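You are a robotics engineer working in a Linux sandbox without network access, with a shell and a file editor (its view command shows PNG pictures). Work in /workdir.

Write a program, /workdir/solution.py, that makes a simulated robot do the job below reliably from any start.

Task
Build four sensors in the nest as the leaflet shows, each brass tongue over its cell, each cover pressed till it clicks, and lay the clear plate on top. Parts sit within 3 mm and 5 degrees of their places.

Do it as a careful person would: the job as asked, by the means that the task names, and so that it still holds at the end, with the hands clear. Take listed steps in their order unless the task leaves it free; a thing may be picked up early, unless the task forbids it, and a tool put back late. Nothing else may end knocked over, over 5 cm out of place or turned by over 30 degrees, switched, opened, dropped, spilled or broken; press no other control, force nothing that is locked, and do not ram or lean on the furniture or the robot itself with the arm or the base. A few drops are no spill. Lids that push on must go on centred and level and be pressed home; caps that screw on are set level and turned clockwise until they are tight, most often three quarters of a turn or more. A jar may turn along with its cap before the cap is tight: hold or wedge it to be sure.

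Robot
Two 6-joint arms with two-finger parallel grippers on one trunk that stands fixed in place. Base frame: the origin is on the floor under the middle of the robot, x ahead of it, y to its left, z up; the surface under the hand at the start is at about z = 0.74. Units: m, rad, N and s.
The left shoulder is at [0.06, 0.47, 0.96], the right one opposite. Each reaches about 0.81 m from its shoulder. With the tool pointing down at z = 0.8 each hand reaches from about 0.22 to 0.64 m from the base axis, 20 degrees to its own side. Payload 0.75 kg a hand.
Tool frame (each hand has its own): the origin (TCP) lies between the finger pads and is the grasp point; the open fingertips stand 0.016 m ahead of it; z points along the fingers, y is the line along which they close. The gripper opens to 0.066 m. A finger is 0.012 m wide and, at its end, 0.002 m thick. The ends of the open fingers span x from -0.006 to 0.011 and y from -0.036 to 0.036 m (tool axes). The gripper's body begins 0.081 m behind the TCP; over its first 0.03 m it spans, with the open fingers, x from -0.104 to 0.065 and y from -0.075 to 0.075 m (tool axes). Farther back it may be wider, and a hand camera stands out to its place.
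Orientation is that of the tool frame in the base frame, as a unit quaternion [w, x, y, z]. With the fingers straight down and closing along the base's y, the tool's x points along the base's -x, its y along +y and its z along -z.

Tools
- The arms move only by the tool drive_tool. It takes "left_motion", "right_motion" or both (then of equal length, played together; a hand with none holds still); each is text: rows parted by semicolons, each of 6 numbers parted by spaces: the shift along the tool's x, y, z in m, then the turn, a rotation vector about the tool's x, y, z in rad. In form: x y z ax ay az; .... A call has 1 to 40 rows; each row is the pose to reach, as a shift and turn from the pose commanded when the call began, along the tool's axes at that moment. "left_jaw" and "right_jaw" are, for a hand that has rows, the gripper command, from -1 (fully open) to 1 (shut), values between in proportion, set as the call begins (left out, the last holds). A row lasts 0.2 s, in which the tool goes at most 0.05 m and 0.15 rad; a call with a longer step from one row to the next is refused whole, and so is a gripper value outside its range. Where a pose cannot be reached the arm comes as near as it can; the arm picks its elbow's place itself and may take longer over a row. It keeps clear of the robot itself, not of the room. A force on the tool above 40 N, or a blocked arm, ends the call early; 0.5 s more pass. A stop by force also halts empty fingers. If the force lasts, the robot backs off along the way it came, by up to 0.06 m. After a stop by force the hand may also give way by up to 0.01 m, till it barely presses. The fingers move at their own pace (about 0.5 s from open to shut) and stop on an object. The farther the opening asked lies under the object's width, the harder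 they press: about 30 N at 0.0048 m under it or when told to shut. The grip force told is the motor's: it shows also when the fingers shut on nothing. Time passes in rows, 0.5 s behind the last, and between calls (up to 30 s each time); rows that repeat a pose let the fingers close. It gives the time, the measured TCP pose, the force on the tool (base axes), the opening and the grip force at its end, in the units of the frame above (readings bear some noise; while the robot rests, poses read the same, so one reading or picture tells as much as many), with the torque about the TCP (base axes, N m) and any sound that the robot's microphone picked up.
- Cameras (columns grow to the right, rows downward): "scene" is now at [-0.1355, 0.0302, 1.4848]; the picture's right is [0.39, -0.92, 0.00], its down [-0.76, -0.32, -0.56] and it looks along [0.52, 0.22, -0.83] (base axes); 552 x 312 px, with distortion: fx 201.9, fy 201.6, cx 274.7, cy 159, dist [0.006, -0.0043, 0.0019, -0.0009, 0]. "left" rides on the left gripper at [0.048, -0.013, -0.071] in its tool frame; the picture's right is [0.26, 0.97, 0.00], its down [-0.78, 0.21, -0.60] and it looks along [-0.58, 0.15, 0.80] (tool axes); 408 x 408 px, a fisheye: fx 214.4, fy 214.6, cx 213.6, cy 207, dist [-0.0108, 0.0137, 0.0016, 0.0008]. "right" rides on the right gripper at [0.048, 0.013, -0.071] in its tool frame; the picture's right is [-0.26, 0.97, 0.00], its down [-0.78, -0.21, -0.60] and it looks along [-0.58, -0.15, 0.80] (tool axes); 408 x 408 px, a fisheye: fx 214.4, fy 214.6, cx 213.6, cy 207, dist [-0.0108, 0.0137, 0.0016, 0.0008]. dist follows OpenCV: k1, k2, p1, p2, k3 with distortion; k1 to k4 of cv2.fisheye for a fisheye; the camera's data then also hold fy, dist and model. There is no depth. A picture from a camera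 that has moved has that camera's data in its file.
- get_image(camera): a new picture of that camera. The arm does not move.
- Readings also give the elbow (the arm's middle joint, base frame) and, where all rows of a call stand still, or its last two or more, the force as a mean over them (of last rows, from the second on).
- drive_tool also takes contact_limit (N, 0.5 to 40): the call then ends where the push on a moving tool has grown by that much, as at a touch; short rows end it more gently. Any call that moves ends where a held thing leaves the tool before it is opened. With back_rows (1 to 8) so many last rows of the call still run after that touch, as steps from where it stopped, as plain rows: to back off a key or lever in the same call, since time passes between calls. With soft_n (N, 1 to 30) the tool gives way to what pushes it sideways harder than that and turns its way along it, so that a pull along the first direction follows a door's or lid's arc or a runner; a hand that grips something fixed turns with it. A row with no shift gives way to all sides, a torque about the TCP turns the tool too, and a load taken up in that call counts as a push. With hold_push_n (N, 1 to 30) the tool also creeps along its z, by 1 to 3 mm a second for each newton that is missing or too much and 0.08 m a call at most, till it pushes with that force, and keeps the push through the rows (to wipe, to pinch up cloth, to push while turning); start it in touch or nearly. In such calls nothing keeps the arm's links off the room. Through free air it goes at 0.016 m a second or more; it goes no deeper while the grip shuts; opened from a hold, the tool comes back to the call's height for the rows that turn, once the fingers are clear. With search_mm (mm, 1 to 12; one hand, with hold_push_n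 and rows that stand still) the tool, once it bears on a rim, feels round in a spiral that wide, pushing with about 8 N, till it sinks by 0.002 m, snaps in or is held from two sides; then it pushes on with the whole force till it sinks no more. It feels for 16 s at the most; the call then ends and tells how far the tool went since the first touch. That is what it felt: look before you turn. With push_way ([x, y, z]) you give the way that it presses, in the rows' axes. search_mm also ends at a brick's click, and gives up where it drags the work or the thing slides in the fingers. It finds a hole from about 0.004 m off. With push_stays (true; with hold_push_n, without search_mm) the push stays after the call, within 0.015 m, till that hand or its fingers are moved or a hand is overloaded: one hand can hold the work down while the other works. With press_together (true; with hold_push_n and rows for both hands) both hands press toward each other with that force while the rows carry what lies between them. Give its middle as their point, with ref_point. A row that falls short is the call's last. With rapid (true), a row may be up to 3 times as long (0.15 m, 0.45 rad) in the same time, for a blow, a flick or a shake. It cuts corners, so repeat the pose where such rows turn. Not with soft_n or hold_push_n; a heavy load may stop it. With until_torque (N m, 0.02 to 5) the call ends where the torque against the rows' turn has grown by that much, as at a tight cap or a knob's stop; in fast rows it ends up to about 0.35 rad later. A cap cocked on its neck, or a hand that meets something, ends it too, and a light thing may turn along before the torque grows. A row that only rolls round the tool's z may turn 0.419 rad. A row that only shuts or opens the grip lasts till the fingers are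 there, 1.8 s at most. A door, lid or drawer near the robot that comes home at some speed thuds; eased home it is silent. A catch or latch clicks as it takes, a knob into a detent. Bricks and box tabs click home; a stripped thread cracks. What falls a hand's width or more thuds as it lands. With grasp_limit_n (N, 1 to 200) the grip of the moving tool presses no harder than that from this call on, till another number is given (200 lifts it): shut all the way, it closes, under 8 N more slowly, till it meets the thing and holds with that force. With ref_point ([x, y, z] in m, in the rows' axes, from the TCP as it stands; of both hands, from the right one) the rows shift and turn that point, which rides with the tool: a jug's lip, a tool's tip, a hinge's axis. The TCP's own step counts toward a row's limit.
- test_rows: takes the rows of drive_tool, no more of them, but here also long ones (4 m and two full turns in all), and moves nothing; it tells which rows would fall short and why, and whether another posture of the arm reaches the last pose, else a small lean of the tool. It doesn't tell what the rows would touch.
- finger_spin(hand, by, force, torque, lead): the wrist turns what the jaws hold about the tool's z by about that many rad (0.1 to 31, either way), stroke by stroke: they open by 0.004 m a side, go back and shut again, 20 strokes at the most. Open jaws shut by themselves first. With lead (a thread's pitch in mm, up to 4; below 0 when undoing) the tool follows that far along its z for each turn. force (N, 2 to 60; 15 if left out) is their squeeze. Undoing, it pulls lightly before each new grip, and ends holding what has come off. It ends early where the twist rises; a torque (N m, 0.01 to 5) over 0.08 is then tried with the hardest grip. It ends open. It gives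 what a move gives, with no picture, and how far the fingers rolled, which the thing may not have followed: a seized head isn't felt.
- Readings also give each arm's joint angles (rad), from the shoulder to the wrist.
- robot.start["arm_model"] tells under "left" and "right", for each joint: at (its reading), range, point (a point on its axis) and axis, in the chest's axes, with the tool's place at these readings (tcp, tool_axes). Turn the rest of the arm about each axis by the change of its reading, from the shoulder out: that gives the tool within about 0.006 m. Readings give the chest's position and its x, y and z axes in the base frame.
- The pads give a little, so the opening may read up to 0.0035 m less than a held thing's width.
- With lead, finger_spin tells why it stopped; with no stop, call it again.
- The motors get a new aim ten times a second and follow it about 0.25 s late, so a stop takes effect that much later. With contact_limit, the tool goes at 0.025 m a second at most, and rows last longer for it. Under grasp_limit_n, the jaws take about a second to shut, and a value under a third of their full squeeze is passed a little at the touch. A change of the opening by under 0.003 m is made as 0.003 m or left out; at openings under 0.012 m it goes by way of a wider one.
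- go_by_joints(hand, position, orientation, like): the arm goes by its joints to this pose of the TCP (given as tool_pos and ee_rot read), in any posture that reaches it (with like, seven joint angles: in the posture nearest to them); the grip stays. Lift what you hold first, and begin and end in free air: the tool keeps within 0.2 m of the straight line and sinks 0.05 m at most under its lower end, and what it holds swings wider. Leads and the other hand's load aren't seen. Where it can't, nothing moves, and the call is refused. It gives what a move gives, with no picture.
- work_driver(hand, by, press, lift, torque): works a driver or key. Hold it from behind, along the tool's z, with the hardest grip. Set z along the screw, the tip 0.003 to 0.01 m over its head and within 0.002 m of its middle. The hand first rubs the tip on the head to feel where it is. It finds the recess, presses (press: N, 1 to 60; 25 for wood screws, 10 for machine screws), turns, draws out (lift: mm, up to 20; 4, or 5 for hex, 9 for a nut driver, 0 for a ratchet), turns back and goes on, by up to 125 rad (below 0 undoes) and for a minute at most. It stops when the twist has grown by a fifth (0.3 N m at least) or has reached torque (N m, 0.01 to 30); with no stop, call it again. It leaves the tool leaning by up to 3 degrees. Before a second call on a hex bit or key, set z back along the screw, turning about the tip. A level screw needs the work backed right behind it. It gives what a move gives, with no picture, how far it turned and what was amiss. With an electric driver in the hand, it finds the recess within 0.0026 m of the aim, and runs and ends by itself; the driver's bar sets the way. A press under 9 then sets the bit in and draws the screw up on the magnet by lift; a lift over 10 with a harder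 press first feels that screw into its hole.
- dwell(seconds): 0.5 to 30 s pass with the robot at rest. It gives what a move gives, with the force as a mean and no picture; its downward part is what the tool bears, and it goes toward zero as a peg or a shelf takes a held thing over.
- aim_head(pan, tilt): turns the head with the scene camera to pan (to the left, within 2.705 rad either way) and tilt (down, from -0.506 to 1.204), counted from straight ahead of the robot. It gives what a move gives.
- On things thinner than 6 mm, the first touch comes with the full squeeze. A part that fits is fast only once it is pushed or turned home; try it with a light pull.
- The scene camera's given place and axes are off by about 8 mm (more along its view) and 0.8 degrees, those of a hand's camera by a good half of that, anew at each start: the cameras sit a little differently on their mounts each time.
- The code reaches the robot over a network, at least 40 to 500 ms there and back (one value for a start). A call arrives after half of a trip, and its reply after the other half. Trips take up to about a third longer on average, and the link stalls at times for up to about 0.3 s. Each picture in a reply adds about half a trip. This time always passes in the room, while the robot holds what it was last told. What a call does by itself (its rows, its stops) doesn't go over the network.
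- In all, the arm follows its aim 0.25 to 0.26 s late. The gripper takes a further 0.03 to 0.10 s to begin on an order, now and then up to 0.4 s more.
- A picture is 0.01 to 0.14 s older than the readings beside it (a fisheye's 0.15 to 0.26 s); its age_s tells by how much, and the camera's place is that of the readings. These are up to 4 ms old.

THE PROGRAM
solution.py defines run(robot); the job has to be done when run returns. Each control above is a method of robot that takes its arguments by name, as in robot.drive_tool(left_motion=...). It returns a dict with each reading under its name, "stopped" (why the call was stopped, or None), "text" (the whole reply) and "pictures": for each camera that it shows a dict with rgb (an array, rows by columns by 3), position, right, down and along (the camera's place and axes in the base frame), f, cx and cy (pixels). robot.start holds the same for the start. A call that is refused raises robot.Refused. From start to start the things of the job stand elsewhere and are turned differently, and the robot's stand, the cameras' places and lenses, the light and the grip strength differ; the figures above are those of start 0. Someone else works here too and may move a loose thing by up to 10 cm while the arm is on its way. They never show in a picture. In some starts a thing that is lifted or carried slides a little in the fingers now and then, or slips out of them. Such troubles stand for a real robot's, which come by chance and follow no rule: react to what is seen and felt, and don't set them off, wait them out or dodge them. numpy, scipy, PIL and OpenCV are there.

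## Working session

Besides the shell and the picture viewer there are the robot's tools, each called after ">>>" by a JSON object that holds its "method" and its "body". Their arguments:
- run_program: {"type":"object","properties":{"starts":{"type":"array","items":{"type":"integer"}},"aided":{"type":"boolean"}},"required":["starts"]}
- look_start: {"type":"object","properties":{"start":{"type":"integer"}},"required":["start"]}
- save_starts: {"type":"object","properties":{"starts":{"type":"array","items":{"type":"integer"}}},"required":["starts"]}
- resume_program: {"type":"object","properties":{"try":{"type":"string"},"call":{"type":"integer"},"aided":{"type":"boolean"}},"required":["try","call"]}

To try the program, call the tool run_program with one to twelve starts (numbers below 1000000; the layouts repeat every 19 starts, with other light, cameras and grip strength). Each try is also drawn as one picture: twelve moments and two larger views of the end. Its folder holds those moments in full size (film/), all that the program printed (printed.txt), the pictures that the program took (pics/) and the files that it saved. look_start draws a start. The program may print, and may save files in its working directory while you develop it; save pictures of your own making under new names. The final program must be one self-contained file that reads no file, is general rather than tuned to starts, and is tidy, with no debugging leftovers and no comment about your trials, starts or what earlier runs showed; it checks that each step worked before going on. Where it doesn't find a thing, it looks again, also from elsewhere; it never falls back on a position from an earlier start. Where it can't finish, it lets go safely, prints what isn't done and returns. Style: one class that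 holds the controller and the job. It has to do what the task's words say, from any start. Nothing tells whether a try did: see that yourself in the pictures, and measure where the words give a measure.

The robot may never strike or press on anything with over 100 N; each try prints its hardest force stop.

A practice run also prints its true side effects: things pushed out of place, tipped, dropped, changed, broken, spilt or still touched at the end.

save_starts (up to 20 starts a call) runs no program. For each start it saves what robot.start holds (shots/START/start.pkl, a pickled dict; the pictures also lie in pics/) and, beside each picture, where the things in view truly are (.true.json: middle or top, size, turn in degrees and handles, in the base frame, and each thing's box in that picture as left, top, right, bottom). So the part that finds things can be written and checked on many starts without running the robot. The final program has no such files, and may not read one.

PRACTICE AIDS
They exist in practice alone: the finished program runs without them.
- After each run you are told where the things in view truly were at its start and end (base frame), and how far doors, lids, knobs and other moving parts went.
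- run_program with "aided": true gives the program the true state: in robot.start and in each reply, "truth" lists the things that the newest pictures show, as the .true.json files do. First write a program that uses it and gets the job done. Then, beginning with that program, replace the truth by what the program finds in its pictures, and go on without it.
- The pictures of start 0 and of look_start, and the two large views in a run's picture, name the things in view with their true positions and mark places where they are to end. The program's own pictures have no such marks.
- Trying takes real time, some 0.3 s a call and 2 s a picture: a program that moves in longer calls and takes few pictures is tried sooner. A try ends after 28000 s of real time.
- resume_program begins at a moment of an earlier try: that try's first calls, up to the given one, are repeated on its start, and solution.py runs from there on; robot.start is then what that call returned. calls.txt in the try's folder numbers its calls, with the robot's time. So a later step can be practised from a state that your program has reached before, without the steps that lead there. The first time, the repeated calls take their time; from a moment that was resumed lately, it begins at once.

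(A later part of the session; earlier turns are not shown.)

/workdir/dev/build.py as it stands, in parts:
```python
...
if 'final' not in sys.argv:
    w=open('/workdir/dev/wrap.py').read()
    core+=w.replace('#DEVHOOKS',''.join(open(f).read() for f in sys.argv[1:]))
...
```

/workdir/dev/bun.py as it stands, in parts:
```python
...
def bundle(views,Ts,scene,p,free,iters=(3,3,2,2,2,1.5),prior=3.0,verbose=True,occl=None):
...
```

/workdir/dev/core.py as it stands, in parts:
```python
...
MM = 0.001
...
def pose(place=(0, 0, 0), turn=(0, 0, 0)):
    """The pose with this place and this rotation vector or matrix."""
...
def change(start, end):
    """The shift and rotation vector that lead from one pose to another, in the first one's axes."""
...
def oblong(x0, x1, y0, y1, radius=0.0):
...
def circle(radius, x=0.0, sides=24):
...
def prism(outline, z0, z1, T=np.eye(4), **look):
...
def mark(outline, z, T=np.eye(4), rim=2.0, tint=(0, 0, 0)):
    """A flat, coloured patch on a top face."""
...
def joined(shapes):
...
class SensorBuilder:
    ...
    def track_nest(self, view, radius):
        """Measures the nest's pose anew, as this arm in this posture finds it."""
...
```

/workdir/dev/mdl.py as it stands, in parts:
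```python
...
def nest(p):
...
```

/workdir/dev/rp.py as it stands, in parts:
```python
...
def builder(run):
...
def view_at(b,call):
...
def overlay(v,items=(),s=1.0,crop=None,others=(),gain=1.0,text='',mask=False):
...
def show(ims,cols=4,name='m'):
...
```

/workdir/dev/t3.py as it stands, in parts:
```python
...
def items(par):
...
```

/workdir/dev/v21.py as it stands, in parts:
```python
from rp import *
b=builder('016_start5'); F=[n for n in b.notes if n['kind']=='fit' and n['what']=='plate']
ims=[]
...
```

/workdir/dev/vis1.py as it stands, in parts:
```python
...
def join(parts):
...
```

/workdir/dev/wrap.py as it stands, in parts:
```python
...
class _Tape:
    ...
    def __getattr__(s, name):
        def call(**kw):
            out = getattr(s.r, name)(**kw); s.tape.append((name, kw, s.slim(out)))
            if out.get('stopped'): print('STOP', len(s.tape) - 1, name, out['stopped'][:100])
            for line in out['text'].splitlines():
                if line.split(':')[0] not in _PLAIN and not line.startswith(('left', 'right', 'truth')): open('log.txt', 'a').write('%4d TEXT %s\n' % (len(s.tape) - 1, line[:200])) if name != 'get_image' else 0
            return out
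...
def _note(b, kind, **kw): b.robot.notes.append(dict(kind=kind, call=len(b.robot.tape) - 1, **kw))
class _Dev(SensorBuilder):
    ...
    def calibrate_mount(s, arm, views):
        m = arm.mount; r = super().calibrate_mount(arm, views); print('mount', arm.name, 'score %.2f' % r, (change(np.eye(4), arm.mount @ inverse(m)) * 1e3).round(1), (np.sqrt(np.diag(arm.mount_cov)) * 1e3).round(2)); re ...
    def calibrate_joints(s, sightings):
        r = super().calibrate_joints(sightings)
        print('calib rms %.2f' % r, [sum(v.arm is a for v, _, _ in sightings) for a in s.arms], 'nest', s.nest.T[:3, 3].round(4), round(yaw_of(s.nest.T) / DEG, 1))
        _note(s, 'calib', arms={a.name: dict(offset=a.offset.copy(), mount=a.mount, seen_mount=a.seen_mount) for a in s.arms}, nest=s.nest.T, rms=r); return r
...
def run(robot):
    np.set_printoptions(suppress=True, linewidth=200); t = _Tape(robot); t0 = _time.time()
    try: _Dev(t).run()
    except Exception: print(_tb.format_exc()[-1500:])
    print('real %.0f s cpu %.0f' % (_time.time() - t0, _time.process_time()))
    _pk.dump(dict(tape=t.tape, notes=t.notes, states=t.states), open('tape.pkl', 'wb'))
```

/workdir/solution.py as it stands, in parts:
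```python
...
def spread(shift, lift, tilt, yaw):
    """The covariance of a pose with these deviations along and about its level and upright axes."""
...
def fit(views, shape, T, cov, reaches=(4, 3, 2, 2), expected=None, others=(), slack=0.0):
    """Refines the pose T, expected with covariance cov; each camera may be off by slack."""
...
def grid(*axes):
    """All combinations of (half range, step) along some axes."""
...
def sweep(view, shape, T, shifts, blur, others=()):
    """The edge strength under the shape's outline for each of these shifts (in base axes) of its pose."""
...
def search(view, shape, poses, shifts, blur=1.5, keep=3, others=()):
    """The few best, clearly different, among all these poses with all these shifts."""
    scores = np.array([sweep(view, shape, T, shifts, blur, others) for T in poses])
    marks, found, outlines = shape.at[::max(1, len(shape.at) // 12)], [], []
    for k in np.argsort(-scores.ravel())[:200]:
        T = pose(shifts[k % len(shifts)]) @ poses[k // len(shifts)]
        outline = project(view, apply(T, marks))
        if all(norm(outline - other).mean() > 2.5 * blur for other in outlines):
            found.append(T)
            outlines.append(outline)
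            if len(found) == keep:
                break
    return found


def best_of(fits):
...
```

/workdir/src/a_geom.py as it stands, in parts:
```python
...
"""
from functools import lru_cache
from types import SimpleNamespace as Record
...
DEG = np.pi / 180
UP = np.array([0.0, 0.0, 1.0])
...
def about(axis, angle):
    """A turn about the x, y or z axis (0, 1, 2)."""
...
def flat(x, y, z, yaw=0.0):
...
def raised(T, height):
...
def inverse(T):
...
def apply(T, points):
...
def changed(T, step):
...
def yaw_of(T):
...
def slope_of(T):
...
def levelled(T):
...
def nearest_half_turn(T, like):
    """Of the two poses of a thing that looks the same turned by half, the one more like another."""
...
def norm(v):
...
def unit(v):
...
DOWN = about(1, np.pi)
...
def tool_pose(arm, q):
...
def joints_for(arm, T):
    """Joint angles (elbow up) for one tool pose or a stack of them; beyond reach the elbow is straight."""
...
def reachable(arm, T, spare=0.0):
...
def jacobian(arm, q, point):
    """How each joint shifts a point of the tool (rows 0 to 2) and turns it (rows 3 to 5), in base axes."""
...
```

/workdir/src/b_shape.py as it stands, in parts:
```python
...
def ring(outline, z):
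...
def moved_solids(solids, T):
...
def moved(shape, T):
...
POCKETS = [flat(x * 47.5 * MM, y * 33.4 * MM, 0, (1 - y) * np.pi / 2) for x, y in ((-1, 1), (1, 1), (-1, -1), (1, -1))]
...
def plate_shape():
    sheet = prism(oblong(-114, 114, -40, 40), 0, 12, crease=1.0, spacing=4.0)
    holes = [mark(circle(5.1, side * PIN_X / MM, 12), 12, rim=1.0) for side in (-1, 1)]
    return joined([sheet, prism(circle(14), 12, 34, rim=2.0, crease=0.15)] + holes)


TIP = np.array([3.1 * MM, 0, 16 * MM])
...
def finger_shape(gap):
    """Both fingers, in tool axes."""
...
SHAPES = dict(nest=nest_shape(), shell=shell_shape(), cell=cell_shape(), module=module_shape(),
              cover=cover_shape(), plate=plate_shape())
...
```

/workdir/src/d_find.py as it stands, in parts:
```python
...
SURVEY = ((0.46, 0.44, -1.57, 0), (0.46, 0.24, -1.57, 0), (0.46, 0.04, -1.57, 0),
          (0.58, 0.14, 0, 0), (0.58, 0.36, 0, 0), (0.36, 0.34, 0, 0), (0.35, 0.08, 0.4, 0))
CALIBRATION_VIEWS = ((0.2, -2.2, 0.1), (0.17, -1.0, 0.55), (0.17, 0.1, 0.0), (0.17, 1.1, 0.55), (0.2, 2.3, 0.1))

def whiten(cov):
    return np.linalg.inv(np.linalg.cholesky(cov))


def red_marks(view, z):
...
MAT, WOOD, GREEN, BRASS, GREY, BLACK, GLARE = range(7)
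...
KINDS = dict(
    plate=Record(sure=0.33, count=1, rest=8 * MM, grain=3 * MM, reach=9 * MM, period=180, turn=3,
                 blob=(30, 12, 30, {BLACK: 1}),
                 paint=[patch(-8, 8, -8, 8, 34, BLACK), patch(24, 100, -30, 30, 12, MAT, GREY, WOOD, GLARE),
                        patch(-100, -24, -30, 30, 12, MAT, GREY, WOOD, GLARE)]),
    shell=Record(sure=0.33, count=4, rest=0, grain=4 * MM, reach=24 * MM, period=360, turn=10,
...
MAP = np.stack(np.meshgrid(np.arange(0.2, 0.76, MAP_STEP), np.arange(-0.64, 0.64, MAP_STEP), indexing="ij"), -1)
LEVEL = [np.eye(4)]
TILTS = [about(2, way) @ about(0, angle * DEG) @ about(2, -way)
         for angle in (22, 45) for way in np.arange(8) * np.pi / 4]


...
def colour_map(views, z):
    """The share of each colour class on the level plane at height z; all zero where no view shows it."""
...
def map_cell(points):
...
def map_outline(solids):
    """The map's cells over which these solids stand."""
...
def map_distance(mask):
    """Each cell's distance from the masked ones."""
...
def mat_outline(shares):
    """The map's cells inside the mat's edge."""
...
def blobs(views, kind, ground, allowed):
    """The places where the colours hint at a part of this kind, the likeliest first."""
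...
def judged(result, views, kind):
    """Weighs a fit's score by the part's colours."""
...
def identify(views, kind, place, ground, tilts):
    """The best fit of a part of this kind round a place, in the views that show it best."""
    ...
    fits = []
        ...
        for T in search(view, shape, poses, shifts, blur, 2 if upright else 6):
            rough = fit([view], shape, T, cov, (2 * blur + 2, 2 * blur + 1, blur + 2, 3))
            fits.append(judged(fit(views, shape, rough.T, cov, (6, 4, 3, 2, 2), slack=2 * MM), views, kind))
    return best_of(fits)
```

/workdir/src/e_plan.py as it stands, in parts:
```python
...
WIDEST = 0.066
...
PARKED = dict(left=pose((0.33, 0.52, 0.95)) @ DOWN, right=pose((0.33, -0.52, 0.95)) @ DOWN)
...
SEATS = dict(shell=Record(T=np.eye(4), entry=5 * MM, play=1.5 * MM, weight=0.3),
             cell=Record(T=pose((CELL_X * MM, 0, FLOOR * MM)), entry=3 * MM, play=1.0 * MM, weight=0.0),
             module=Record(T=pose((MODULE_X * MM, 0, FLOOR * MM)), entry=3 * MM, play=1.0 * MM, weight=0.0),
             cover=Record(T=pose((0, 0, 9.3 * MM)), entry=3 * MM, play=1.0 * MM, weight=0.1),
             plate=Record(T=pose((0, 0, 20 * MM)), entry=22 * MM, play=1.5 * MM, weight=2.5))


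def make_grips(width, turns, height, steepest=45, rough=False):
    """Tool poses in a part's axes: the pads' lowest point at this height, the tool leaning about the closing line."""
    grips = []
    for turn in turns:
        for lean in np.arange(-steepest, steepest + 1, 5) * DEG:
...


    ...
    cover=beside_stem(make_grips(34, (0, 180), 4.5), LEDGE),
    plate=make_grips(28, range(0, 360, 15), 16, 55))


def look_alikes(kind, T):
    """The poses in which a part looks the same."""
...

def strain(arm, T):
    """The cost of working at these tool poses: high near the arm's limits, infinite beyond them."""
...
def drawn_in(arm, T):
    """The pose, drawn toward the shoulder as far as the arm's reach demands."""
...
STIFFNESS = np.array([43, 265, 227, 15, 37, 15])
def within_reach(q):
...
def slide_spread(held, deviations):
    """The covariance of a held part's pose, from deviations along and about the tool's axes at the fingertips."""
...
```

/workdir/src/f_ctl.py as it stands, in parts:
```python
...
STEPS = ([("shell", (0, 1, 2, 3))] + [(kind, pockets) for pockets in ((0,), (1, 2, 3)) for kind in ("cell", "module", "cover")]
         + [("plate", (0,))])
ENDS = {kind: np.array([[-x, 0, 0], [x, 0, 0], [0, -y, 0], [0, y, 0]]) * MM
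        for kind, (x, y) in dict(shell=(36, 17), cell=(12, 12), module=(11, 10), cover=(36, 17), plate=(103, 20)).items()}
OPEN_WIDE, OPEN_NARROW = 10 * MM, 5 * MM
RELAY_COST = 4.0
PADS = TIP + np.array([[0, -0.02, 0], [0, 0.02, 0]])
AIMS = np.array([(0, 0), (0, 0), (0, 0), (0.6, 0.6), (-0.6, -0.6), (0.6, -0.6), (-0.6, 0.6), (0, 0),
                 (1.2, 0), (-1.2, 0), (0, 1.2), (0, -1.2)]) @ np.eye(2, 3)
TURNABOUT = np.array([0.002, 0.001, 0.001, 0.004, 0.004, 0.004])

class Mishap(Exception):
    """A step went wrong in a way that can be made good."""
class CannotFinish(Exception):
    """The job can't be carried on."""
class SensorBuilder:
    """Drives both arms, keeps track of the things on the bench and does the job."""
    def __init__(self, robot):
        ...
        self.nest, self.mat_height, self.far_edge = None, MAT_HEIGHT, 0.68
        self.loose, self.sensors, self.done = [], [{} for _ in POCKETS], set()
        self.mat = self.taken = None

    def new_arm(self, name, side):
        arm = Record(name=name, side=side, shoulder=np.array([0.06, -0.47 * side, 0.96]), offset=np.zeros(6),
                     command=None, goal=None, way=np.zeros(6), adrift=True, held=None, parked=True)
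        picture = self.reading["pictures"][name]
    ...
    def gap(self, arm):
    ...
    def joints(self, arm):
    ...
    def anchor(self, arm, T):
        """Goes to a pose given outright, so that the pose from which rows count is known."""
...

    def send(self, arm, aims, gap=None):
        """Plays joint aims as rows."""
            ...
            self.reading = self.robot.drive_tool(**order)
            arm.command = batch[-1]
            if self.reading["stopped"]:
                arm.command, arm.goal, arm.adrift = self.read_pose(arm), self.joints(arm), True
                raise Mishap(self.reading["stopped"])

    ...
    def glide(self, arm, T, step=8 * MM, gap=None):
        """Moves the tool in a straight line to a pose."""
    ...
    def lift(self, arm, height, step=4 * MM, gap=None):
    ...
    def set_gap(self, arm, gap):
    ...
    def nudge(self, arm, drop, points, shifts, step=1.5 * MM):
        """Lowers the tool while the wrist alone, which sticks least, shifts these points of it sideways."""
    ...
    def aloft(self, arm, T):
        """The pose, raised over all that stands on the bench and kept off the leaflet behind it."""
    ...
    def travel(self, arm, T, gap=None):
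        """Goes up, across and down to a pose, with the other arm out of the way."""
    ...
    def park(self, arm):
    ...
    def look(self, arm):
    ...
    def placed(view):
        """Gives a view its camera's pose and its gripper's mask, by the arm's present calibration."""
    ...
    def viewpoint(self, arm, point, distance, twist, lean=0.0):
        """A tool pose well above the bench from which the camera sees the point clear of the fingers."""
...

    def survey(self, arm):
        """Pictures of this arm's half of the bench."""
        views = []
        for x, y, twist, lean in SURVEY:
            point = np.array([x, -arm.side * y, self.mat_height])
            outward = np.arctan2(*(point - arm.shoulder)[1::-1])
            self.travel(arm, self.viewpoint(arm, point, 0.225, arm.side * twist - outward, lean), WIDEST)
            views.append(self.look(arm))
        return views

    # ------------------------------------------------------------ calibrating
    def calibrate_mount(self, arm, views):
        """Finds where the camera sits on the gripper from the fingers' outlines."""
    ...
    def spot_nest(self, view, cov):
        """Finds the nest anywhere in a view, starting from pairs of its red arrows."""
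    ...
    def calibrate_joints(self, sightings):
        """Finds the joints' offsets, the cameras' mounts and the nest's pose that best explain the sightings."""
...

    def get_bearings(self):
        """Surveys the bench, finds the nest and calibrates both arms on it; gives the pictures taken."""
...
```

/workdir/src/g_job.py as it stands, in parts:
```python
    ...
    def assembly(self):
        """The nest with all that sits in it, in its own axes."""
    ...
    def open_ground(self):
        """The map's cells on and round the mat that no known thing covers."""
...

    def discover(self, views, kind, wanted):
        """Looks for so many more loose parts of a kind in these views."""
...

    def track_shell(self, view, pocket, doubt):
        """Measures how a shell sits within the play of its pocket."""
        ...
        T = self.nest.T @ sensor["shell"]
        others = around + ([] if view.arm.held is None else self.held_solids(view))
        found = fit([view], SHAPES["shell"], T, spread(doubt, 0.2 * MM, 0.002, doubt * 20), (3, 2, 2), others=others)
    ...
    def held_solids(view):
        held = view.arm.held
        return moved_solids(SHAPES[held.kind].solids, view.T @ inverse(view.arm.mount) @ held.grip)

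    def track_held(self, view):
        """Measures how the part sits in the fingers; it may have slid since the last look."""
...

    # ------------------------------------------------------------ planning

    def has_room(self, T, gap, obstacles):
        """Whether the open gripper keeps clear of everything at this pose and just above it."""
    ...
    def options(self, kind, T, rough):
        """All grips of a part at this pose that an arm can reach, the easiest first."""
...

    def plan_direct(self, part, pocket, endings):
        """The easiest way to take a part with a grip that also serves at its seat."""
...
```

View /workdir/tmp/m.png

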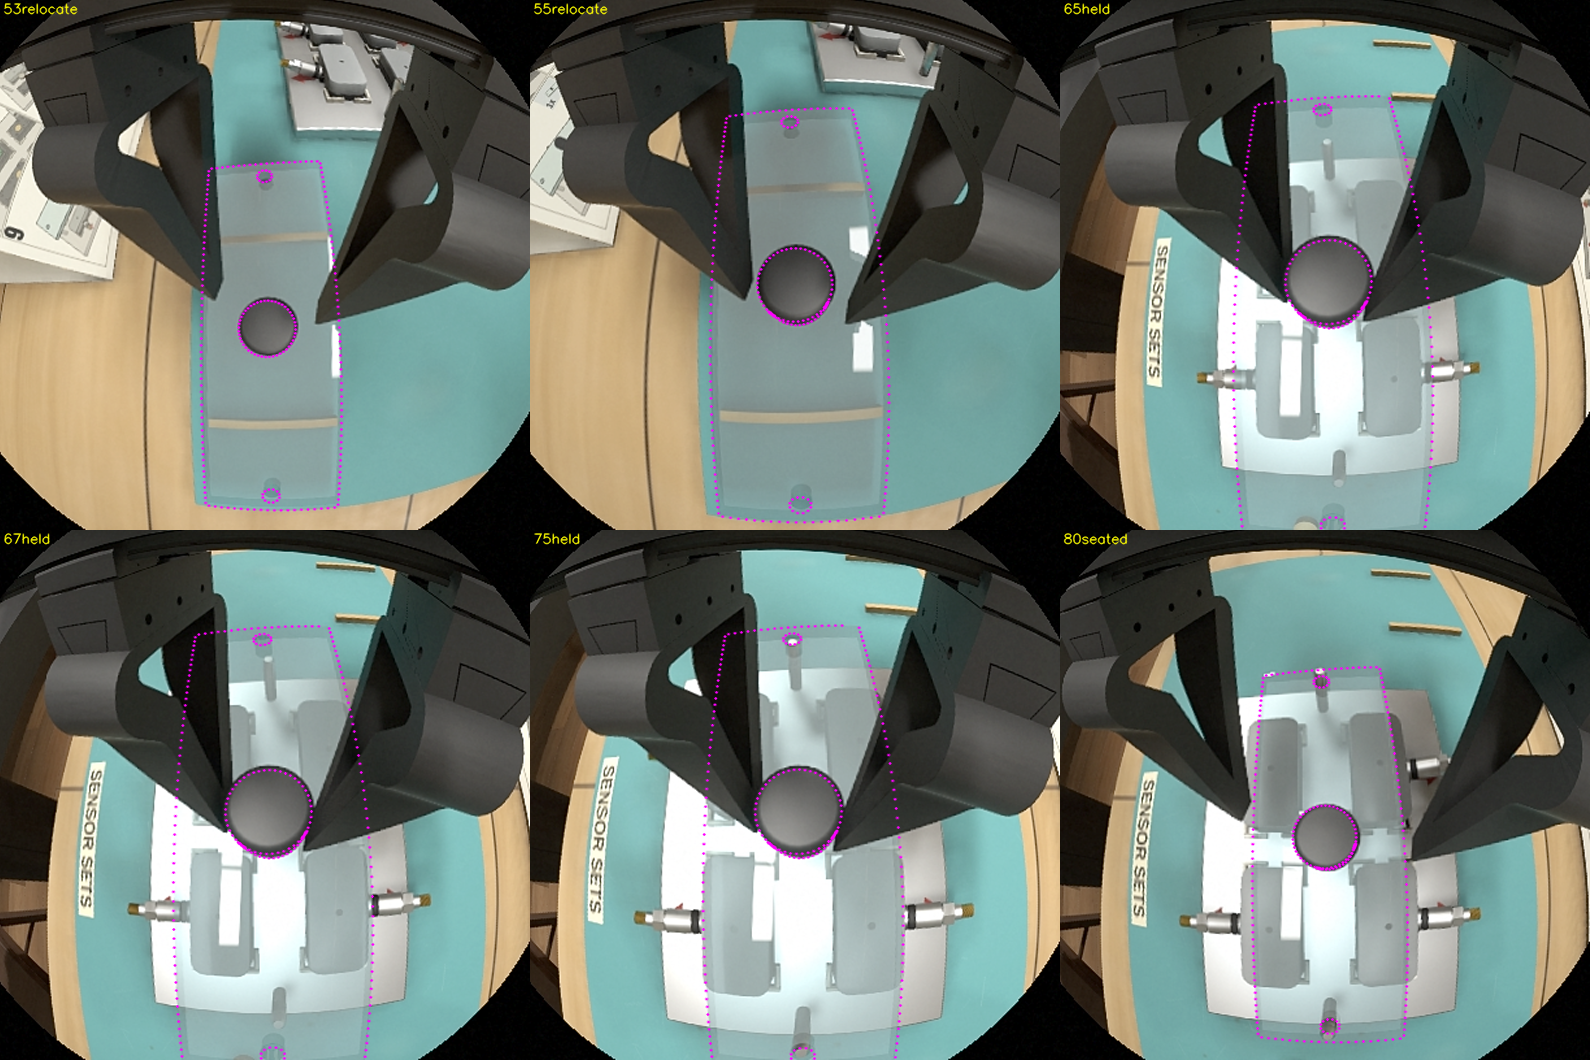

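```bash
cd /workdir/dev; cat > v22.py <<'E'
from bun import *
b=builder('016_start5'); F=[n for n in b.notes if n['kind']=='fit' and n['what']=='plate']
V=[view_at(b,n['view']) for n in F]; Ts=[n['T'] for n in F]
for n in [n for n in b.notes if n['kind']=='study' and n['n']==17]:
    v=view_at(b,n['view']); b.nest.T=n['nest']; b.sensors=[dict(x) for x in n['sensors']]
    b.track_nest(v,4*MM); V.append(v); Ts.append(b.nest.T@pose((0,0,.0205)))
def scene(p):
    g=Record(**p); sheet=prism(oblong(-g.hx,g.hx,-g.hy,g.hy),12-g.th,12,crease=1.,spacing=4.)
    return joined([sheet,prism(circle(g.kr),g.k0,g.kz,rim=2.,crease=.15)]+[mark(circle(g.hr,s*g.px,12),12,rim=1.) for s in (-1,1)])
p,Ts2=bundle(V,Ts,scene,dict(hx=114,hy=40,th=12,kr=15,k0=12,kz=34,hr=5.1,px=103),['hy','th','kr','k0','kz','hr','px'],iters=(4,3,3,2,2,2))
print([change(a,c)[:3].round(4)*1e3 for a,c in zip(Ts,Ts2)])
sc=scene(p)
show([overlay(v,[(sc,T)],s=1.3,gain=1.2) for v,T in zip(V[6:],Ts2[6:])],3)
E
python3 v22.py
```

```text
hy 39.85±0.03  th 11.50±0.31  kr 14.60±0.03  k0 12.50±0.15  kz 35.06±0.14  hr 5.08±0.06  px 101.62±0.09
[array([ 0.7, -0.1,  0.1]), array([ 0.4, -0.3,  0. ]), array([ 0.6, -0.1,  0.1]), array([ 0.6, -0.1,  0. ]), array([ 0.6, -0.1, -0.3]), array([-0.1,  0. ,  0.5]), array([ 0.6, -0.2, -0.6]), array([ 0.8, -1.3, -1.3]), array([-0.4, -1. , -0. ]), array([ 0.3, -0. , -0.5]), array([ 0.7, -1.2, -0.3]), array([ 0.6, -0.2, -0.3])]
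```

View /workdir/tmp/m.png

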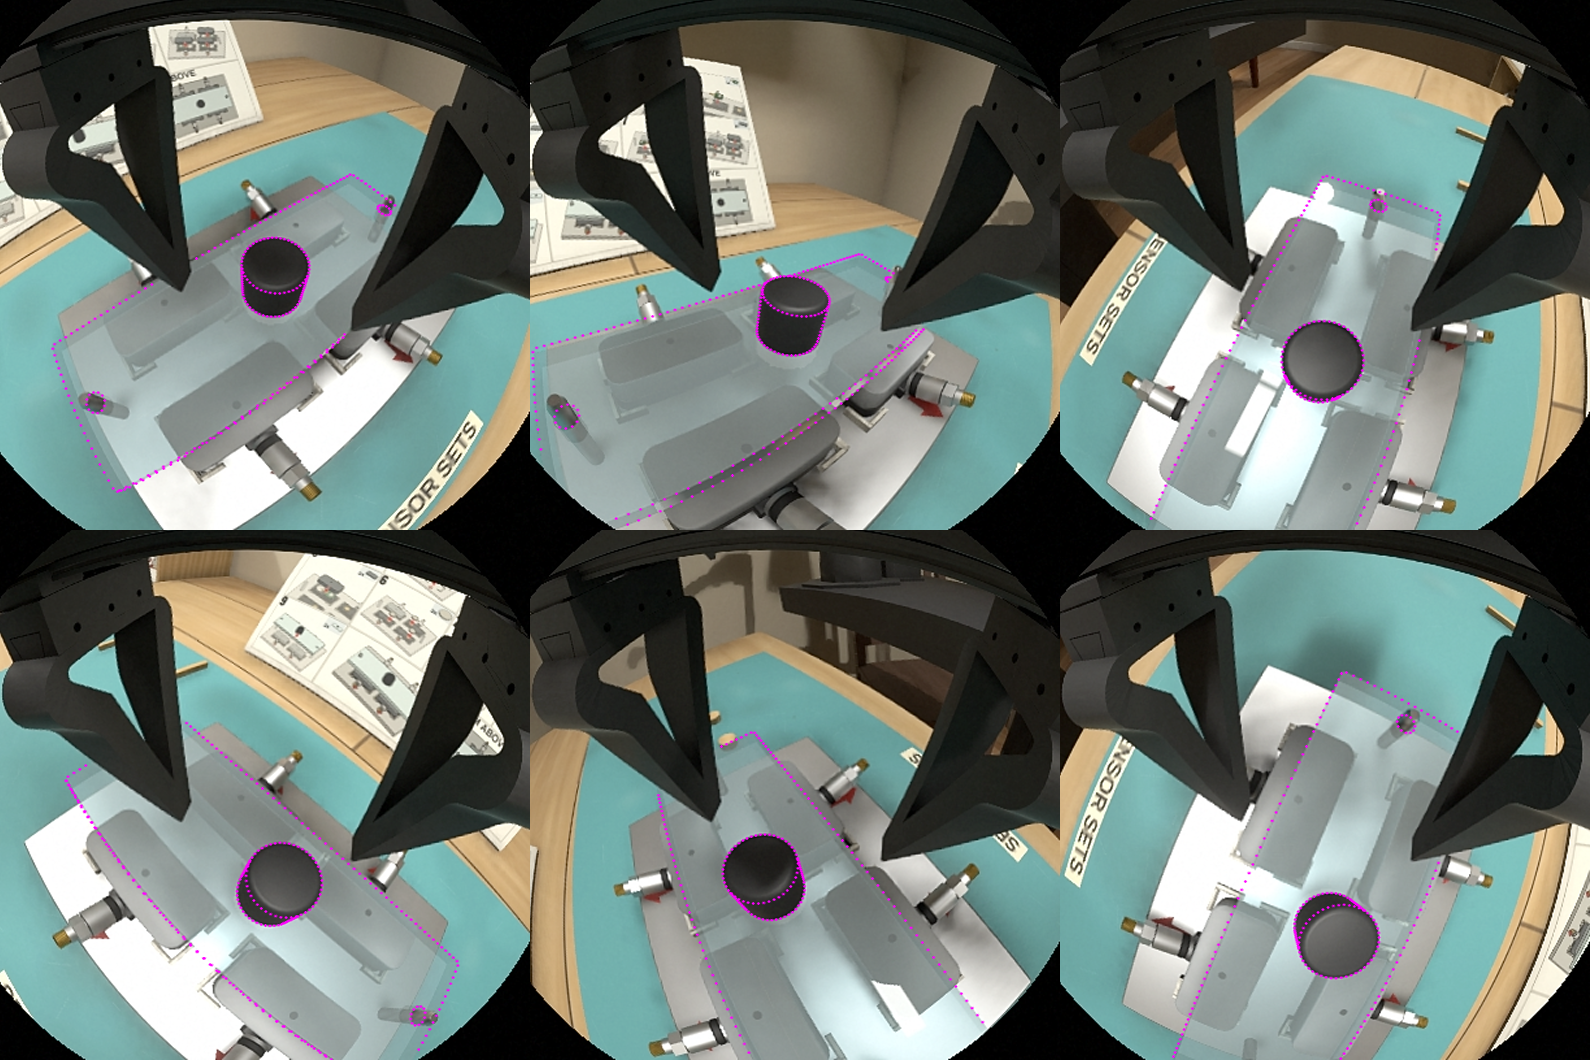

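```bash
cd /workdir; cp -r src tmp/src_016; python3 - <<'E'
def sub(path, *pairs):
    s=open(path).read()
    for a,b in pairs:
        assert s.count(a)==1,(path,a,s.count(a)); s=s.replace(a,b)
    open(path,'w').write(s)
def between(path,a,b,new):
    s=open(path).read(); i=s.index(a); j=s.index(b,i) if b else len(s); open(path,'w').write(s[:i]+new+s[j:])
sub('src/b_shape.py',('prism(circle(14), 12, 34,','prism(circle(14.7), 12, 34.7,'),('oblong(-114, 114, -40, 40)','oblong(-114, 114, -39.9, 39.9)'))
sub('src/e_plan.py',('pose((0, 0, 20 * MM)), entry=22 * MM','pose((0, 0, 20.5 * MM)), entry=21.5 * MM'),('make_grips(28, range(0, 360, 15), 16, 55)','make_grips(30, range(0, 360, 15), 17, 55)'))
sub('src/d_find.py',('''            rough = fit([view], shape, T, cov, (2 * blur + 2, 2 * blur + 1, blur + 2, 3))
            fits.append(judged(fit(views, shape, rough.T, cov, (6, 4, 3, 2, 2), slack=2 * MM), views, kind))
''','''            T = fit([view], shape, T, cov, (2 * blur + 2, 2 * blur + 1, blur + 2, 3)).T
            along = grid((16 * MM, 2 * MM)) * unit(T[:3, 3] - view.T[:3, 3])
            T = pose(along[sum(sweep(other, shape, T, along, 2.0) for other in views).argmax()]) @ T
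            fits.append(judged(fit(views, shape, T, cov, (6, 4, 3, 2, 2), slack=2 * MM), views, kind))
'''))
sub('src/f_ctl.py',
('''AIMS = np.array([(0, 0), (0, 0), (0, 0), (0.6, 0.6), (-0.6, -0.6), (0.6, -0.6), (-0.6, 0.6), (0, 0),
                 (1.2, 0), (-1.2, 0), (0, 1.2), (0, -1.2)]) @ np.eye(2, 3)
''','''AIMS = np.array([(0, 0), (0, 0), (0, 0), (0, 0), (0.6, 0.6), (-0.6, -0.6), (0.6, -0.6), (-0.6, 0.6), (0, 0)]) @ np.eye(2, 3)
PRESSES = (8, 14, 18, 21, 24, 27, 30, 33, 36)
MOST_SETBACKS = 40
'''),
('''        self.loose, self.sensors, self.done = [], [{} for _ in POCKETS], set()
        self.mat = self.taken = None
''','''        self.loose, self.sensors = [], [{} for _ in POCKETS]
        self.missing, self.attempts, self.surveys = [], [], 0
        self.nest_lost = self.snapped = False
        self.mat = self.taken = None
'''),
('''    def send(self, arm, aims, gap=None):''','''    def regain(self, arm):
        """Backs off upward after a stop and anchors the arm anew."""
        self.lift(arm, 0.05, 0.01)
        self.anchor(arm, arm.command)

    def send(self, arm, aims, gap=None):'''),
('''            arm.command = batch[-1]
''','''            arm.command = batch[-1]
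            self.snapped |= "snap" in (self.reading.get("heard") or "")
'''),
('''raise Mishap(self.reading["stopped"])''','''raise Mishap(self.reading["stopped"].split(";")[0])'''),
('''    def survey(self, arm):
        """Pictures of this arm's half of the bench."""
        views = []
        for x, y, twist, lean in SURVEY:
            point = np.array([x, -arm.side * y, self.mat_height])
            outward = np.arctan2(*(point - arm.shoulder)[1::-1])
            self.travel(arm, self.viewpoint(arm, point, 0.225, arm.side * twist - outward, lean), WIDEST)
            views.append(self.look(arm))
        return views
''','''    def look_at(self, arm, point, stations):
        """Pictures of a point from those stations (distance, twist, lean) that the arm can reach."""
        for station in stations:
            if (T := self.viewpoint(arm, point, *station)) is not None:
                self.travel(arm, self.aloft(arm, T), WIDEST if arm.held is None else None)
                yield self.look(arm)

    def nearest_arm(self, point):
        return min(self.arms, key=lambda arm: norm(point - arm.shoulder) + 0.03 * arm.parked)

    def survey(self, arm):
        """Pictures of this arm's half of the bench; each new survey is taken from other places."""
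        views, aside = [], (0, 1, -1)[self.surveys % 3]
        for x, y, twist, lean in SURVEY:
            point = np.array([x - 0.02 * aside, -arm.side * (y + 0.05 * aside), self.mat_height])
            outward = np.arctan2(*(point - arm.shoulder)[1::-1])
            views += self.look_at(arm, point, [(0.225, arm.side * (twist + 0.4 * aside) - outward, lean)])
        return views
'''))
between('src/f_ctl.py','    def get_bearings(self):',None,'''    def sight_nest(self, views):
        """The views that show the nest well, each with the nest's pose in its camera's axes and a weight."""
        sightings = []
        for view in views:
            found = self.spot_nest(self.placed(view), spread(0.03, 0.02, 0.08, 0.15))
            if found.score > 0.33 and found.amount > 150:
                weight = whiten(4 * found.cov + spread(0.6 * MM, 0.6 * MM, 0.003, 0.003))
                self.nest = self.nest or Record(T=found.T)
                sightings.append((view, inverse(view.T) @ nearest_half_turn(found.T, self.nest.T), weight))
        return sightings

    def get_bearings(self):
        """Surveys the bench, finds the nest and calibrates both arms on it; gives the pictures taken."""
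        for arm in self.arms:
            self.anchor(arm, PARKED[arm.name])
        while self.surveys < 3:
            views, self.nest, fingers_seen = [], None, True
            for arm in self.arms:
                own = self.survey(arm)
                fingers_seen &= self.calibrate_mount(arm, own) > 0.35
                views += own
            self.surveys += 1
            sightings = self.sight_nest(views)
            if sightings and fingers_seen:
                near = [view for arm in self.arms[::-1] for view in self.look_at(arm, self.nest.T[:3, 3], CALIBRATION_VIEWS)]
                sightings += self.sight_nest(near)
                fewest = min(sum(view.arm is arm for view, _, _ in sightings) for arm in self.arms)
                if fewest >= 3 and self.calibrate_joints(sightings) < 1.8:
                    return [self.placed(view) for view in views + near]
        raise CannotFinish("the nest was not found")

''')
sub('src/d_find.py',('\n\n\ndef whiten','\nALL_ROUND = ((0.2, -1.8, 0.0), (0.2, 0.0, 0.0), (0.2, 1.8, 0.0), (0.17, 0.0, 0.45))\n\n\ndef whiten'))
g='src/g_job.py'
between(g,'    def discover(self','    def track_shell','''    def count(self, kind):
        """How many parts of a kind have no known place."""
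        known = sum(kind in sensor for sensor in self.sensors) + sum(part.kind == kind for part in self.loose)
        return KINDS[kind].count - known

    def note_loose(self, kind, T):
        self.loose.append(Record(kind=kind, T=T, moves=0, misfit=False))

    def forget(self, part):
        self.loose = [other for other in self.loose if other is not part]

    def discover(self, views, kind):
        """Looks for the missing parts of a kind on the open ground that these views show."""
        places = blobs(views, kind, self.mat_height, self.open_ground())
        for tilts, enough in ((LEVEL, KINDS[kind].sure), (TILTS, KINDS[kind].sure * 0.75)):
            for place in places[:14 if tilts is LEVEL else self.count(kind) + 5]:
                if self.count(kind) and self.open_ground()[map_cell(place)]:
                    found = identify(views, kind, place, self.mat_height, tilts)
                    if found.score > enough and self.open_ground()[map_cell(found.T[:3, 3])]:
                        self.note_loose(kind, found.T)

    def discover_on_nest(self, views, kind, point):
        """Looks for a part that has fallen on or against the nest near a point."""
        traits, ground = KINDS[kind], self.nest.T[2, 3] + 8 * MM - KINDS[kind].rest
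        near = map_distance(map_outline(moved(self.assembly(), self.nest.T).solids)) < 0.02
        places = ring(point[:2] + grid(*[(0.05, 1.8 * traits.reach)] * 2), ground + traits.blob[0] * MM)
        places = sorted(places[near[map_cell(places)]], key=lambda place: norm(place - point))
        known = [self.seat(kind, pocket) for pocket, sensor in enumerate(self.sensors) if kind in sensor]
        known += [part.T for part in self.loose if part.kind == kind]
        if kind == "cover":
            known += [self.seat("shell", pocket) for pocket in range(len(POCKETS))]
        for tilts in (LEVEL, TILTS):
            fits = [identify(views, kind, place, ground, tilts) for place in places[:None if tilts is LEVEL else 12]]
            found = best_of(found for found in fits if found.score and all(norm(found.T - T)[:3].max() > 0 and norm(found.T[:3, 3] - T[:3, 3]) > 5 * MM for T in known))
            if found.score > traits.sure * 0.8:
                return self.note_loose(kind, found.T)

    def take_stock(self, views):
        """Maps the mat and finds the parts on it."""
        shares = colour_map(views, self.mat_height)
        if self.mat is None:
            self.mat = mat_outline(shares)
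            self.far_edge = MAP[self.mat][:, 0].max() + 0.015
        self.taken = cv2.morphologyEx((shares[..., MAT] < 0.5).astype(np.uint8), cv2.MORPH_OPEN, np.ones((2, 2), np.uint8)) > 0
        for kind in KINDS:
            self.discover(views, kind)

    def seek(self, kind, point):
        """Looks from all round for a part that went missing near a point."""
        point, wanted = np.r_[point[:2], self.mat_height], self.count(kind)
        views = list(self.look_at(self.nearest_arm(point), point, ALL_ROUND))
        self.discover(views, kind)
        if self.count(kind) == wanted:
            self.discover_on_nest(views, kind, point)

    def seek_everywhere(self):
        """Surveys the whole bench anew."""
        views = [view for arm in self.arms for view in self.survey(arm)]
        self.surveys += 1
        self.loose = [part for part in self.loose if part.T[2, 3] > self.nest.T[2, 3]]
        self.take_stock(views)

    def seek_nest(self):
        """Finds the nest again after it was moved."""
        shape, point = self.assembly(), self.nest.T[:3, 3]
        turns = [levelled(self.nest.T) @ about(2, yaw * DEG) for yaw in range(-40, 41, 4)]
        shifts, cov = grid((0.12, 6 * MM), (0.12, 6 * MM), (0, 1)), spread(0.01, 3 * MM, 0.01, 0.05)
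        for view in self.look_at(self.nearest_arm(point), point, ALL_ROUND):
            others = self.held_solids(view)
            found = best_of(fit([view], shape, T, cov, (10, 8, 6, 4, 3, 2, 2), others=others)
                            for T in search(view, shape, turns, shifts, 3.0, 8, others))
            if found.score > NEST_SURE:
                self.nest.T, self.nest_lost = found.T, False
                return
        raise CannotFinish("the nest was not found again")

    def relocate(self, views, part, radius):
        """Fits a loose part near where it was last seen."""
        shape, others, fits = SHAPES[part.kind], self.obstacles(but=part).solids, []
        shifts = grid((radius, 2 * MM), (radius, 2 * MM), (2 * MM, 2 * MM))
        for expected, tilt, bonus in [(levelled(part.T), 0.008, 0.04)] * bool(slope_of(part.T) < 0.09) + [(part.T, 0.12, 0)]:
            turns = [expected @ about(2, turn) for turn in ((0,) if part.kind == "cell" else (-0.06, 0, 0.06))]
            for T in search(views[-1], shape, turns, shifts, others=others):
                found = fit(views, shape, T, spread(radius, 3 * MM, tilt, 0.1), (5, 4, 3, 2, 2), expected, others, 0.5 * MM)
                fits.append((judged(found, views, part.kind).score + bonus, found))
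        _, found = max(fits, key=lambda pair: pair[0])
        tries = sum(norm(attempt.place - part.T[:3, 3]) < 0.01 for attempt in self.attempts)
        if found.score < KINDS[part.kind].sure * max(0.85 - 0.1 * tries, 0.5):
            self.lose(part, part.T[:3, 3], f"a {part.kind} is not where it was")
        part.T = found.T
        return found

    def lose(self, part, point, why):
        self.forget(part)
        self.missing.append((part.kind, point))
        raise Mishap(why)

    def track_nest(self, view, radius):
        """Measures the nest's pose anew, as this arm in this posture finds it."""
        shape, others = self.assembly(), self.held_solids(view)
        cov = spread(radius, radius / 2, radius * 2, radius * 3)
        starts = search(view, shape, [self.nest.T], grid((radius, radius / 4), (radius, radius / 4), (0, 1)), 2.0, 2, others)
        found = best_of(fit([view], shape, T, cov, (7, 5, 3, 2, 2), self.nest.T, others) for T in starts)
        if found.score < NEST_SURE * 0.8:
            self.nest_lost = True
            raise Mishap("the nest is not where it was")
        self.nest.T = found.T
        return found

''')
sub(g,('around + ([] if view.arm.held is None else self.held_solids(view))','around + self.held_solids(view)'),
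 ('''        held = view.arm.held
        return moved_solids''','''        held = view.arm.held
        if held is None or held.kind == "plate":
            return []
        return moved_solids'''),
 ('all(norm(found.T - T)[:3].max() > 0 and norm(','all(norm('))
sub('src/f_ctl.py',('MOST_SETBACKS = 40\n','MOST_SETBACKS = 40\nNEST_SURE = 0.3\n'))
between(g,'    def track_held(self','    # ------------------------------------------------------------ planning','''    def holds(self, arm):
        return arm.held.width - 6 * MM < self.gap(arm) < arm.held.width + 2 * MM

    def track_held(self, view):
        """Measures how the part sits in the fingers; it may have slid since the last look."""
        arm, part = view.arm, view.arm.held
        tool, shape = view.T @ inverse(arm.mount), SHAPES[part.kind]
        swivel = 0.1 if part.rough else 0.02 if part.kind == "plate" else 0.008
        roll = dict(module=0.08, cell=0.04).get(part.kind, 0.02)
        cov = slide_spread(part.grip, (1.5 * MM, 0.3 * MM, 1.5 * MM, max(roll, swivel), 0.05, swivel))
        between = Record(**{**vars(view), "free": view.between, "blurred": {}})
        fingers = moved_solids(finger_shape(part.width).solids, tool)
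        found = fit([between], shape, tool @ part.grip, cov, (5, 4, 3, 2, 2), others=fingers)
        pitched = [tool @ pose(TIP) @ about(1, pitch) @ pose(-TIP) @ part.grip for pitch in np.arange(-0.3, 0.31, 0.06)]
        slides = grid((9 * MM, 1.5 * MM), (0, 1), (6 * MM, 2 * MM)) @ tool[:3, :3].T
        slid = best_of(fit([between], shape, T, cov, (4, 3, 2, 2), others=fingers)
                       for T in search(between, shape, pitched, slides, 1.0, others=fingers))
        found = slid if slid.score > found.score + 0.05 else found
        if found.score < 0.18 or not self.holds(arm):
            raise Mishap(f"the {part.kind} does not sit well in the fingers")
        part.grip = inverse(tool) @ found.T
        return found

''')
between(g,'    def plan_direct(self',None,'''    def wariness(self, part, arm, T):
        """The cost of taking a part in a way that has been tried on it at this place before."""
        return sum(0.3 + 0.9 * (attempt.arm is arm and norm(change(attempt.T, T)[3:]) < 0.15)
                   for attempt in self.attempts if norm(attempt.place - part.T[:3, 3]) < 0.01)

    def plan_direct(self, part, pocket, endings, opening):
        """The easiest way to take a part with a grip that also serves at its seat."""
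        plans = []
        for T in look_alikes(part.kind, part.T):
            for end in endings:
                cost = float(strain(end.arm, T @ end.grip.T)) + end.cost + end.grip.cost
                if cost < np.inf:
                    plans.append(Record(part=part, pocket=pocket, arm=end.arm, grip=end.grip, source=T, T=T @ end.grip.T, relay=None,
                                        opening=opening, cost=cost + self.wariness(part, end.arm, T @ end.grip.T)))
        return self.roomy(sorted(plans, key=lambda plan: plan.cost), part.kind, part.T, part, opening, 1)

    def free_places(self, kind):
        """The poses in which a part could be laid on the mat, and how far each keeps from other things."""
        shape = SHAPES[kind]
        room = map_distance(self.taken | ~self.mat | map_outline(self.obstacles().solids))
        spots = MAP[::5, ::5][room[::5, ::5] > 0.016]
        poses = np.array([flat(x, y, self.mat_height, yaw * DEG) for x, y in spots for yaw in range(0, 360, 20)]).reshape(-1, 4, 4)
        outline = np.c_[shape.at, np.ones(len(shape.at))][::max(1, len(shape.at) // 80)]
        margin = room[map_cell((poses @ outline.T).transpose(0, 2, 1))].min(1)
        return poses[margin > 7 * MM], margin[margin > 7 * MM]

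    def plan_relay(self, part, pocket, endings, opening):
        """A way to lay a part down on the mat where a grip that serves at its seat can take it."""
        starts = self.roomy(self.options(part.kind, part.T, True), part.kind, part.T, part, opening, 16)
        poses, margin = self.free_places(part.kind)
        if not (starts and len(poses)):
            return []
        lay = np.array([strain(s.arm, poses @ s.grip.T) + s.cost + s.grip.cost + self.wariness(part, s.arm, s.T) for s in starts])
        turns = look_alikes(part.kind, np.eye(4))[::3 if part.kind == "cell" else 1]
        takes = [(end, turn) for end in endings[:24] for turn in turns]
        take = np.array([strain(end.arm, poses @ turn @ end.grip.T) + end.cost + end.grip.cost for end, turn in takes])
        total = lay.min(0) + take.min(0) + 0.02 / margin
        for k in np.argsort(total)[:60]:
            start, (end, turn), T = starts[lay[:, k].argmin()], takes[take[:, k].argmin()], poses[k]
            both = [Record(T=T @ start.grip.T, grip=start.grip), Record(T=T @ turn @ end.grip.T, grip=end.grip)]
            if total[k] < np.inf and len(self.roomy(both, part.kind, T, part, OPEN_WIDE + 6 * MM, 2)) == 2:
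                return [Record(part=part, pocket=pocket, arm=start.arm, grip=start.grip, source=part.T, T=start.T,
                               relay=T, opening=opening, cost=total[k] + RELAY_COST + 2 * part.moves)]
        return []

    def plan(self, kind, pockets):
        """The easiest move that brings a loose part of this kind to one of these pockets, or toward it."""
        parts, endings = [part for part in self.loose if part.kind == kind], {}
        parts = [part for part in parts if part.T[2, 3] > self.nest.T[2, 3] - 2 * MM] or parts
        for pocket in pockets:
            T = raised(self.seat(kind, pocket), min(SEATS[kind].entry * 0.6, 3 * MM))
            on_seat = next((part for part in parts if norm(part.T[:3, 3] - T[:3, 3]) < 0.04), None)
            endings[pocket] = self.roomy(self.options(kind, T, False), kind, T, on_seat, OPEN_NARROW, 60)
        tasks = [(part, pocket, endings[pocket]) for pocket in pockets for part in parts if endings[pocket]]
        for opening in (OPEN_WIDE, OPEN_NARROW):
            plans = [plan for task in tasks for plan in self.plan_direct(*task, opening)]
            for task in tasks:
                if all(plan.cost > RELAY_COST + 3 and plan.relay is None for plan in plans):
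                    plans += self.plan_relay(*task, opening)
            if plans:
                return min(plans, key=lambda plan: plan.cost)
        return None

    # ------------------------------------------------------------ handling parts

    def pick(self, plan):
        """Takes a loose part as planned."""
        arm, part, grip = plan.arm, plan.part, plan.grip
        part.T = plan.source
        self.attempts.append(Record(arm=arm, T=plan.T, place=part.T[:3, 3]))
        self.travel(arm, drawn_in(arm, raised(plan.T, 0.02) @ pose((0, 0, -0.035))), grip.width + plan.opening)
        views = [self.look(arm)]
        self.relocate(views, part, 16 * MM)
        if strain(arm, part.T @ grip.T) == np.inf or norm(change(plan.source, part.T) * (1, 1, 1, 0.05, 0.05, 0.05)) > 8 * MM:
            raise Mishap(f"the {part.kind} needs another grip")
        self.glide(arm, raised(part.T @ grip.T, 14 * MM))
        views.append(self.look(arm))
        self.relocate(views, part, 4 * MM)
        T = part.T @ grip.T
        self.home_in(arm, raised(T, 8 * MM), PADS, (1.0,))
        self.home_in(arm, T, PADS, (0.7, 0.5, 0.5, 0.5))
        self.set_gap(arm, 0.0)
        slip = change(grip.T, inverse(part.T) @ self.tool(arm)) * (1, 0, 1, 0, 1, 0)
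        part.grip, part.rough, part.width, arm.held = inverse(changed(grip.T, slip)), grip.rough, grip.width, part
        self.forget(part)
        if not self.holds(arm):
            self.release(arm)
            self.lose(part, part.T[:3, 3], f"the grip on a {part.kind} missed")
        if part.kind in ("shell", "module", "cover"):
            self.taken &= map_distance(map_outline(moved_solids(SHAPES[part.kind].solids, part.T))) > 12 * MM
        part.moves, part.misfit, self.snapped = part.moves + 1, False, False
        self.lift(arm, 0.02, 6 * MM)
        if not self.holds(arm):
            raise Mishap(f"the {part.kind} slipped")

    def release(self, arm):
        """Opens the fingers as far as there is room and draws them clear."""
        part, arm.held = arm.held, None
        part.T = self.tool(arm) @ part.grip
        roomy = self.has_room(raised(self.tool(arm), 2.5 * MM), part.width + OPEN_WIDE + 3 * MM, self.obstacles())
        self.loose.append(part)
        self.set_gap(arm, part.width + (OPEN_WIDE if roomy else OPEN_NARROW))
        self.lift(arm, 16 * MM)
        self.glide(arm, drawn_in(arm, raised(self.tool(arm), 8 * MM) @ pose((0, 0, -0.015))), gap=WIDEST)

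    def lay_down(self, arm, T):
        """Lays the held part on the mat."""
        part = arm.held
        self.travel(arm, drawn_in(arm, raised(T @ inverse(part.grip), 0.02)))
        with suppress(Mishap):
            self.track_held(self.look(arm))
        self.glide(arm, drawn_in(arm, raised(T @ inverse(part.grip), -2.5 * MM)), step=4 * MM)
        self.release(arm)
        part.T = flat(*part.T[:2, 3], self.mat_height, yaw_of(part.T))

    def put_aside(self, arm):
        """Lays the held part on the nearest free place on the mat, or else back where it was."""
        part = arm.held
        poses, margin = self.free_places(part.kind)
        tools, obstacles = poses @ inverse(part.grip), self.obstacles()
        cost = strain(arm, tools) + 0.02 / margin + 5 * norm(tools[:, :3, 3] - self.nest.T[:3, 3])
        self.lay_down(arm, next((poses[k] for k in np.argsort(cost)[:100] if cost[k] < np.inf
                                 and self.has_room(raised(tools[k], 3 * MM), part.width + 2 * OPEN_WIDE, obstacles)), part.T))

    def sight_seat(self, arm, pocket, radius):
        """Measures the held part and its seat in one picture; gives the seat's pose."""
        view, part = self.look(arm), arm.held
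        self.track_held(view)
        self.track_nest(view, radius)
        if part.kind not in ("shell", "plate"):
            self.track_shell(view, pocket, 0.3 * MM)
        seat = self.seat(part.kind, pocket)
        if not reachable(arm, raised(seat @ inverse(part.grip), SEATS[part.kind].entry)):
            raise Mishap(f"the {part.kind}'s seat is out of this grip's reach")
        return seat

    def insert(self, arm, pocket):
        """Lowers the held part into its seat; when it lands on a guide, it is lifted and tried again."""
        part, fits = arm.held, SEATS[arm.held.kind]
        self.travel(arm, self.aloft(arm, self.seat(part.kind, pocket) @ inverse(part.grip)))
        seat = self.sight_seat(arm, pocket, 8 * MM)
        self.glide(arm, drawn_in(arm, raised(seat @ inverse(part.grip), fits.entry + 10 * MM)))
        seat = self.sight_seat(arm, pocket, 3 * MM)
        for attempt, aside in enumerate(AIMS):
            goal, ends = seat @ pose(aside * fits.play) @ inverse(part.grip), apply(part.grip, ENDS[part.kind])
            if attempt or norm(change(tool_pose(arm, arm.goal), goal)[3:5]) > 0.025:
                self.glide(arm, drawn_in(arm, raised(goal, fits.entry + 9 * MM)))
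            self.home_in(arm, raised(goal, fits.entry + 2.5 * MM), ends)
            miss = apply(self.tool(arm), ends) - apply(goal, ends)
            self.nudge(arm, min(miss[:, 2].mean() + 1.5 * MM, 10 * MM), ends, -0.3 * miss, 0.7 * MM)
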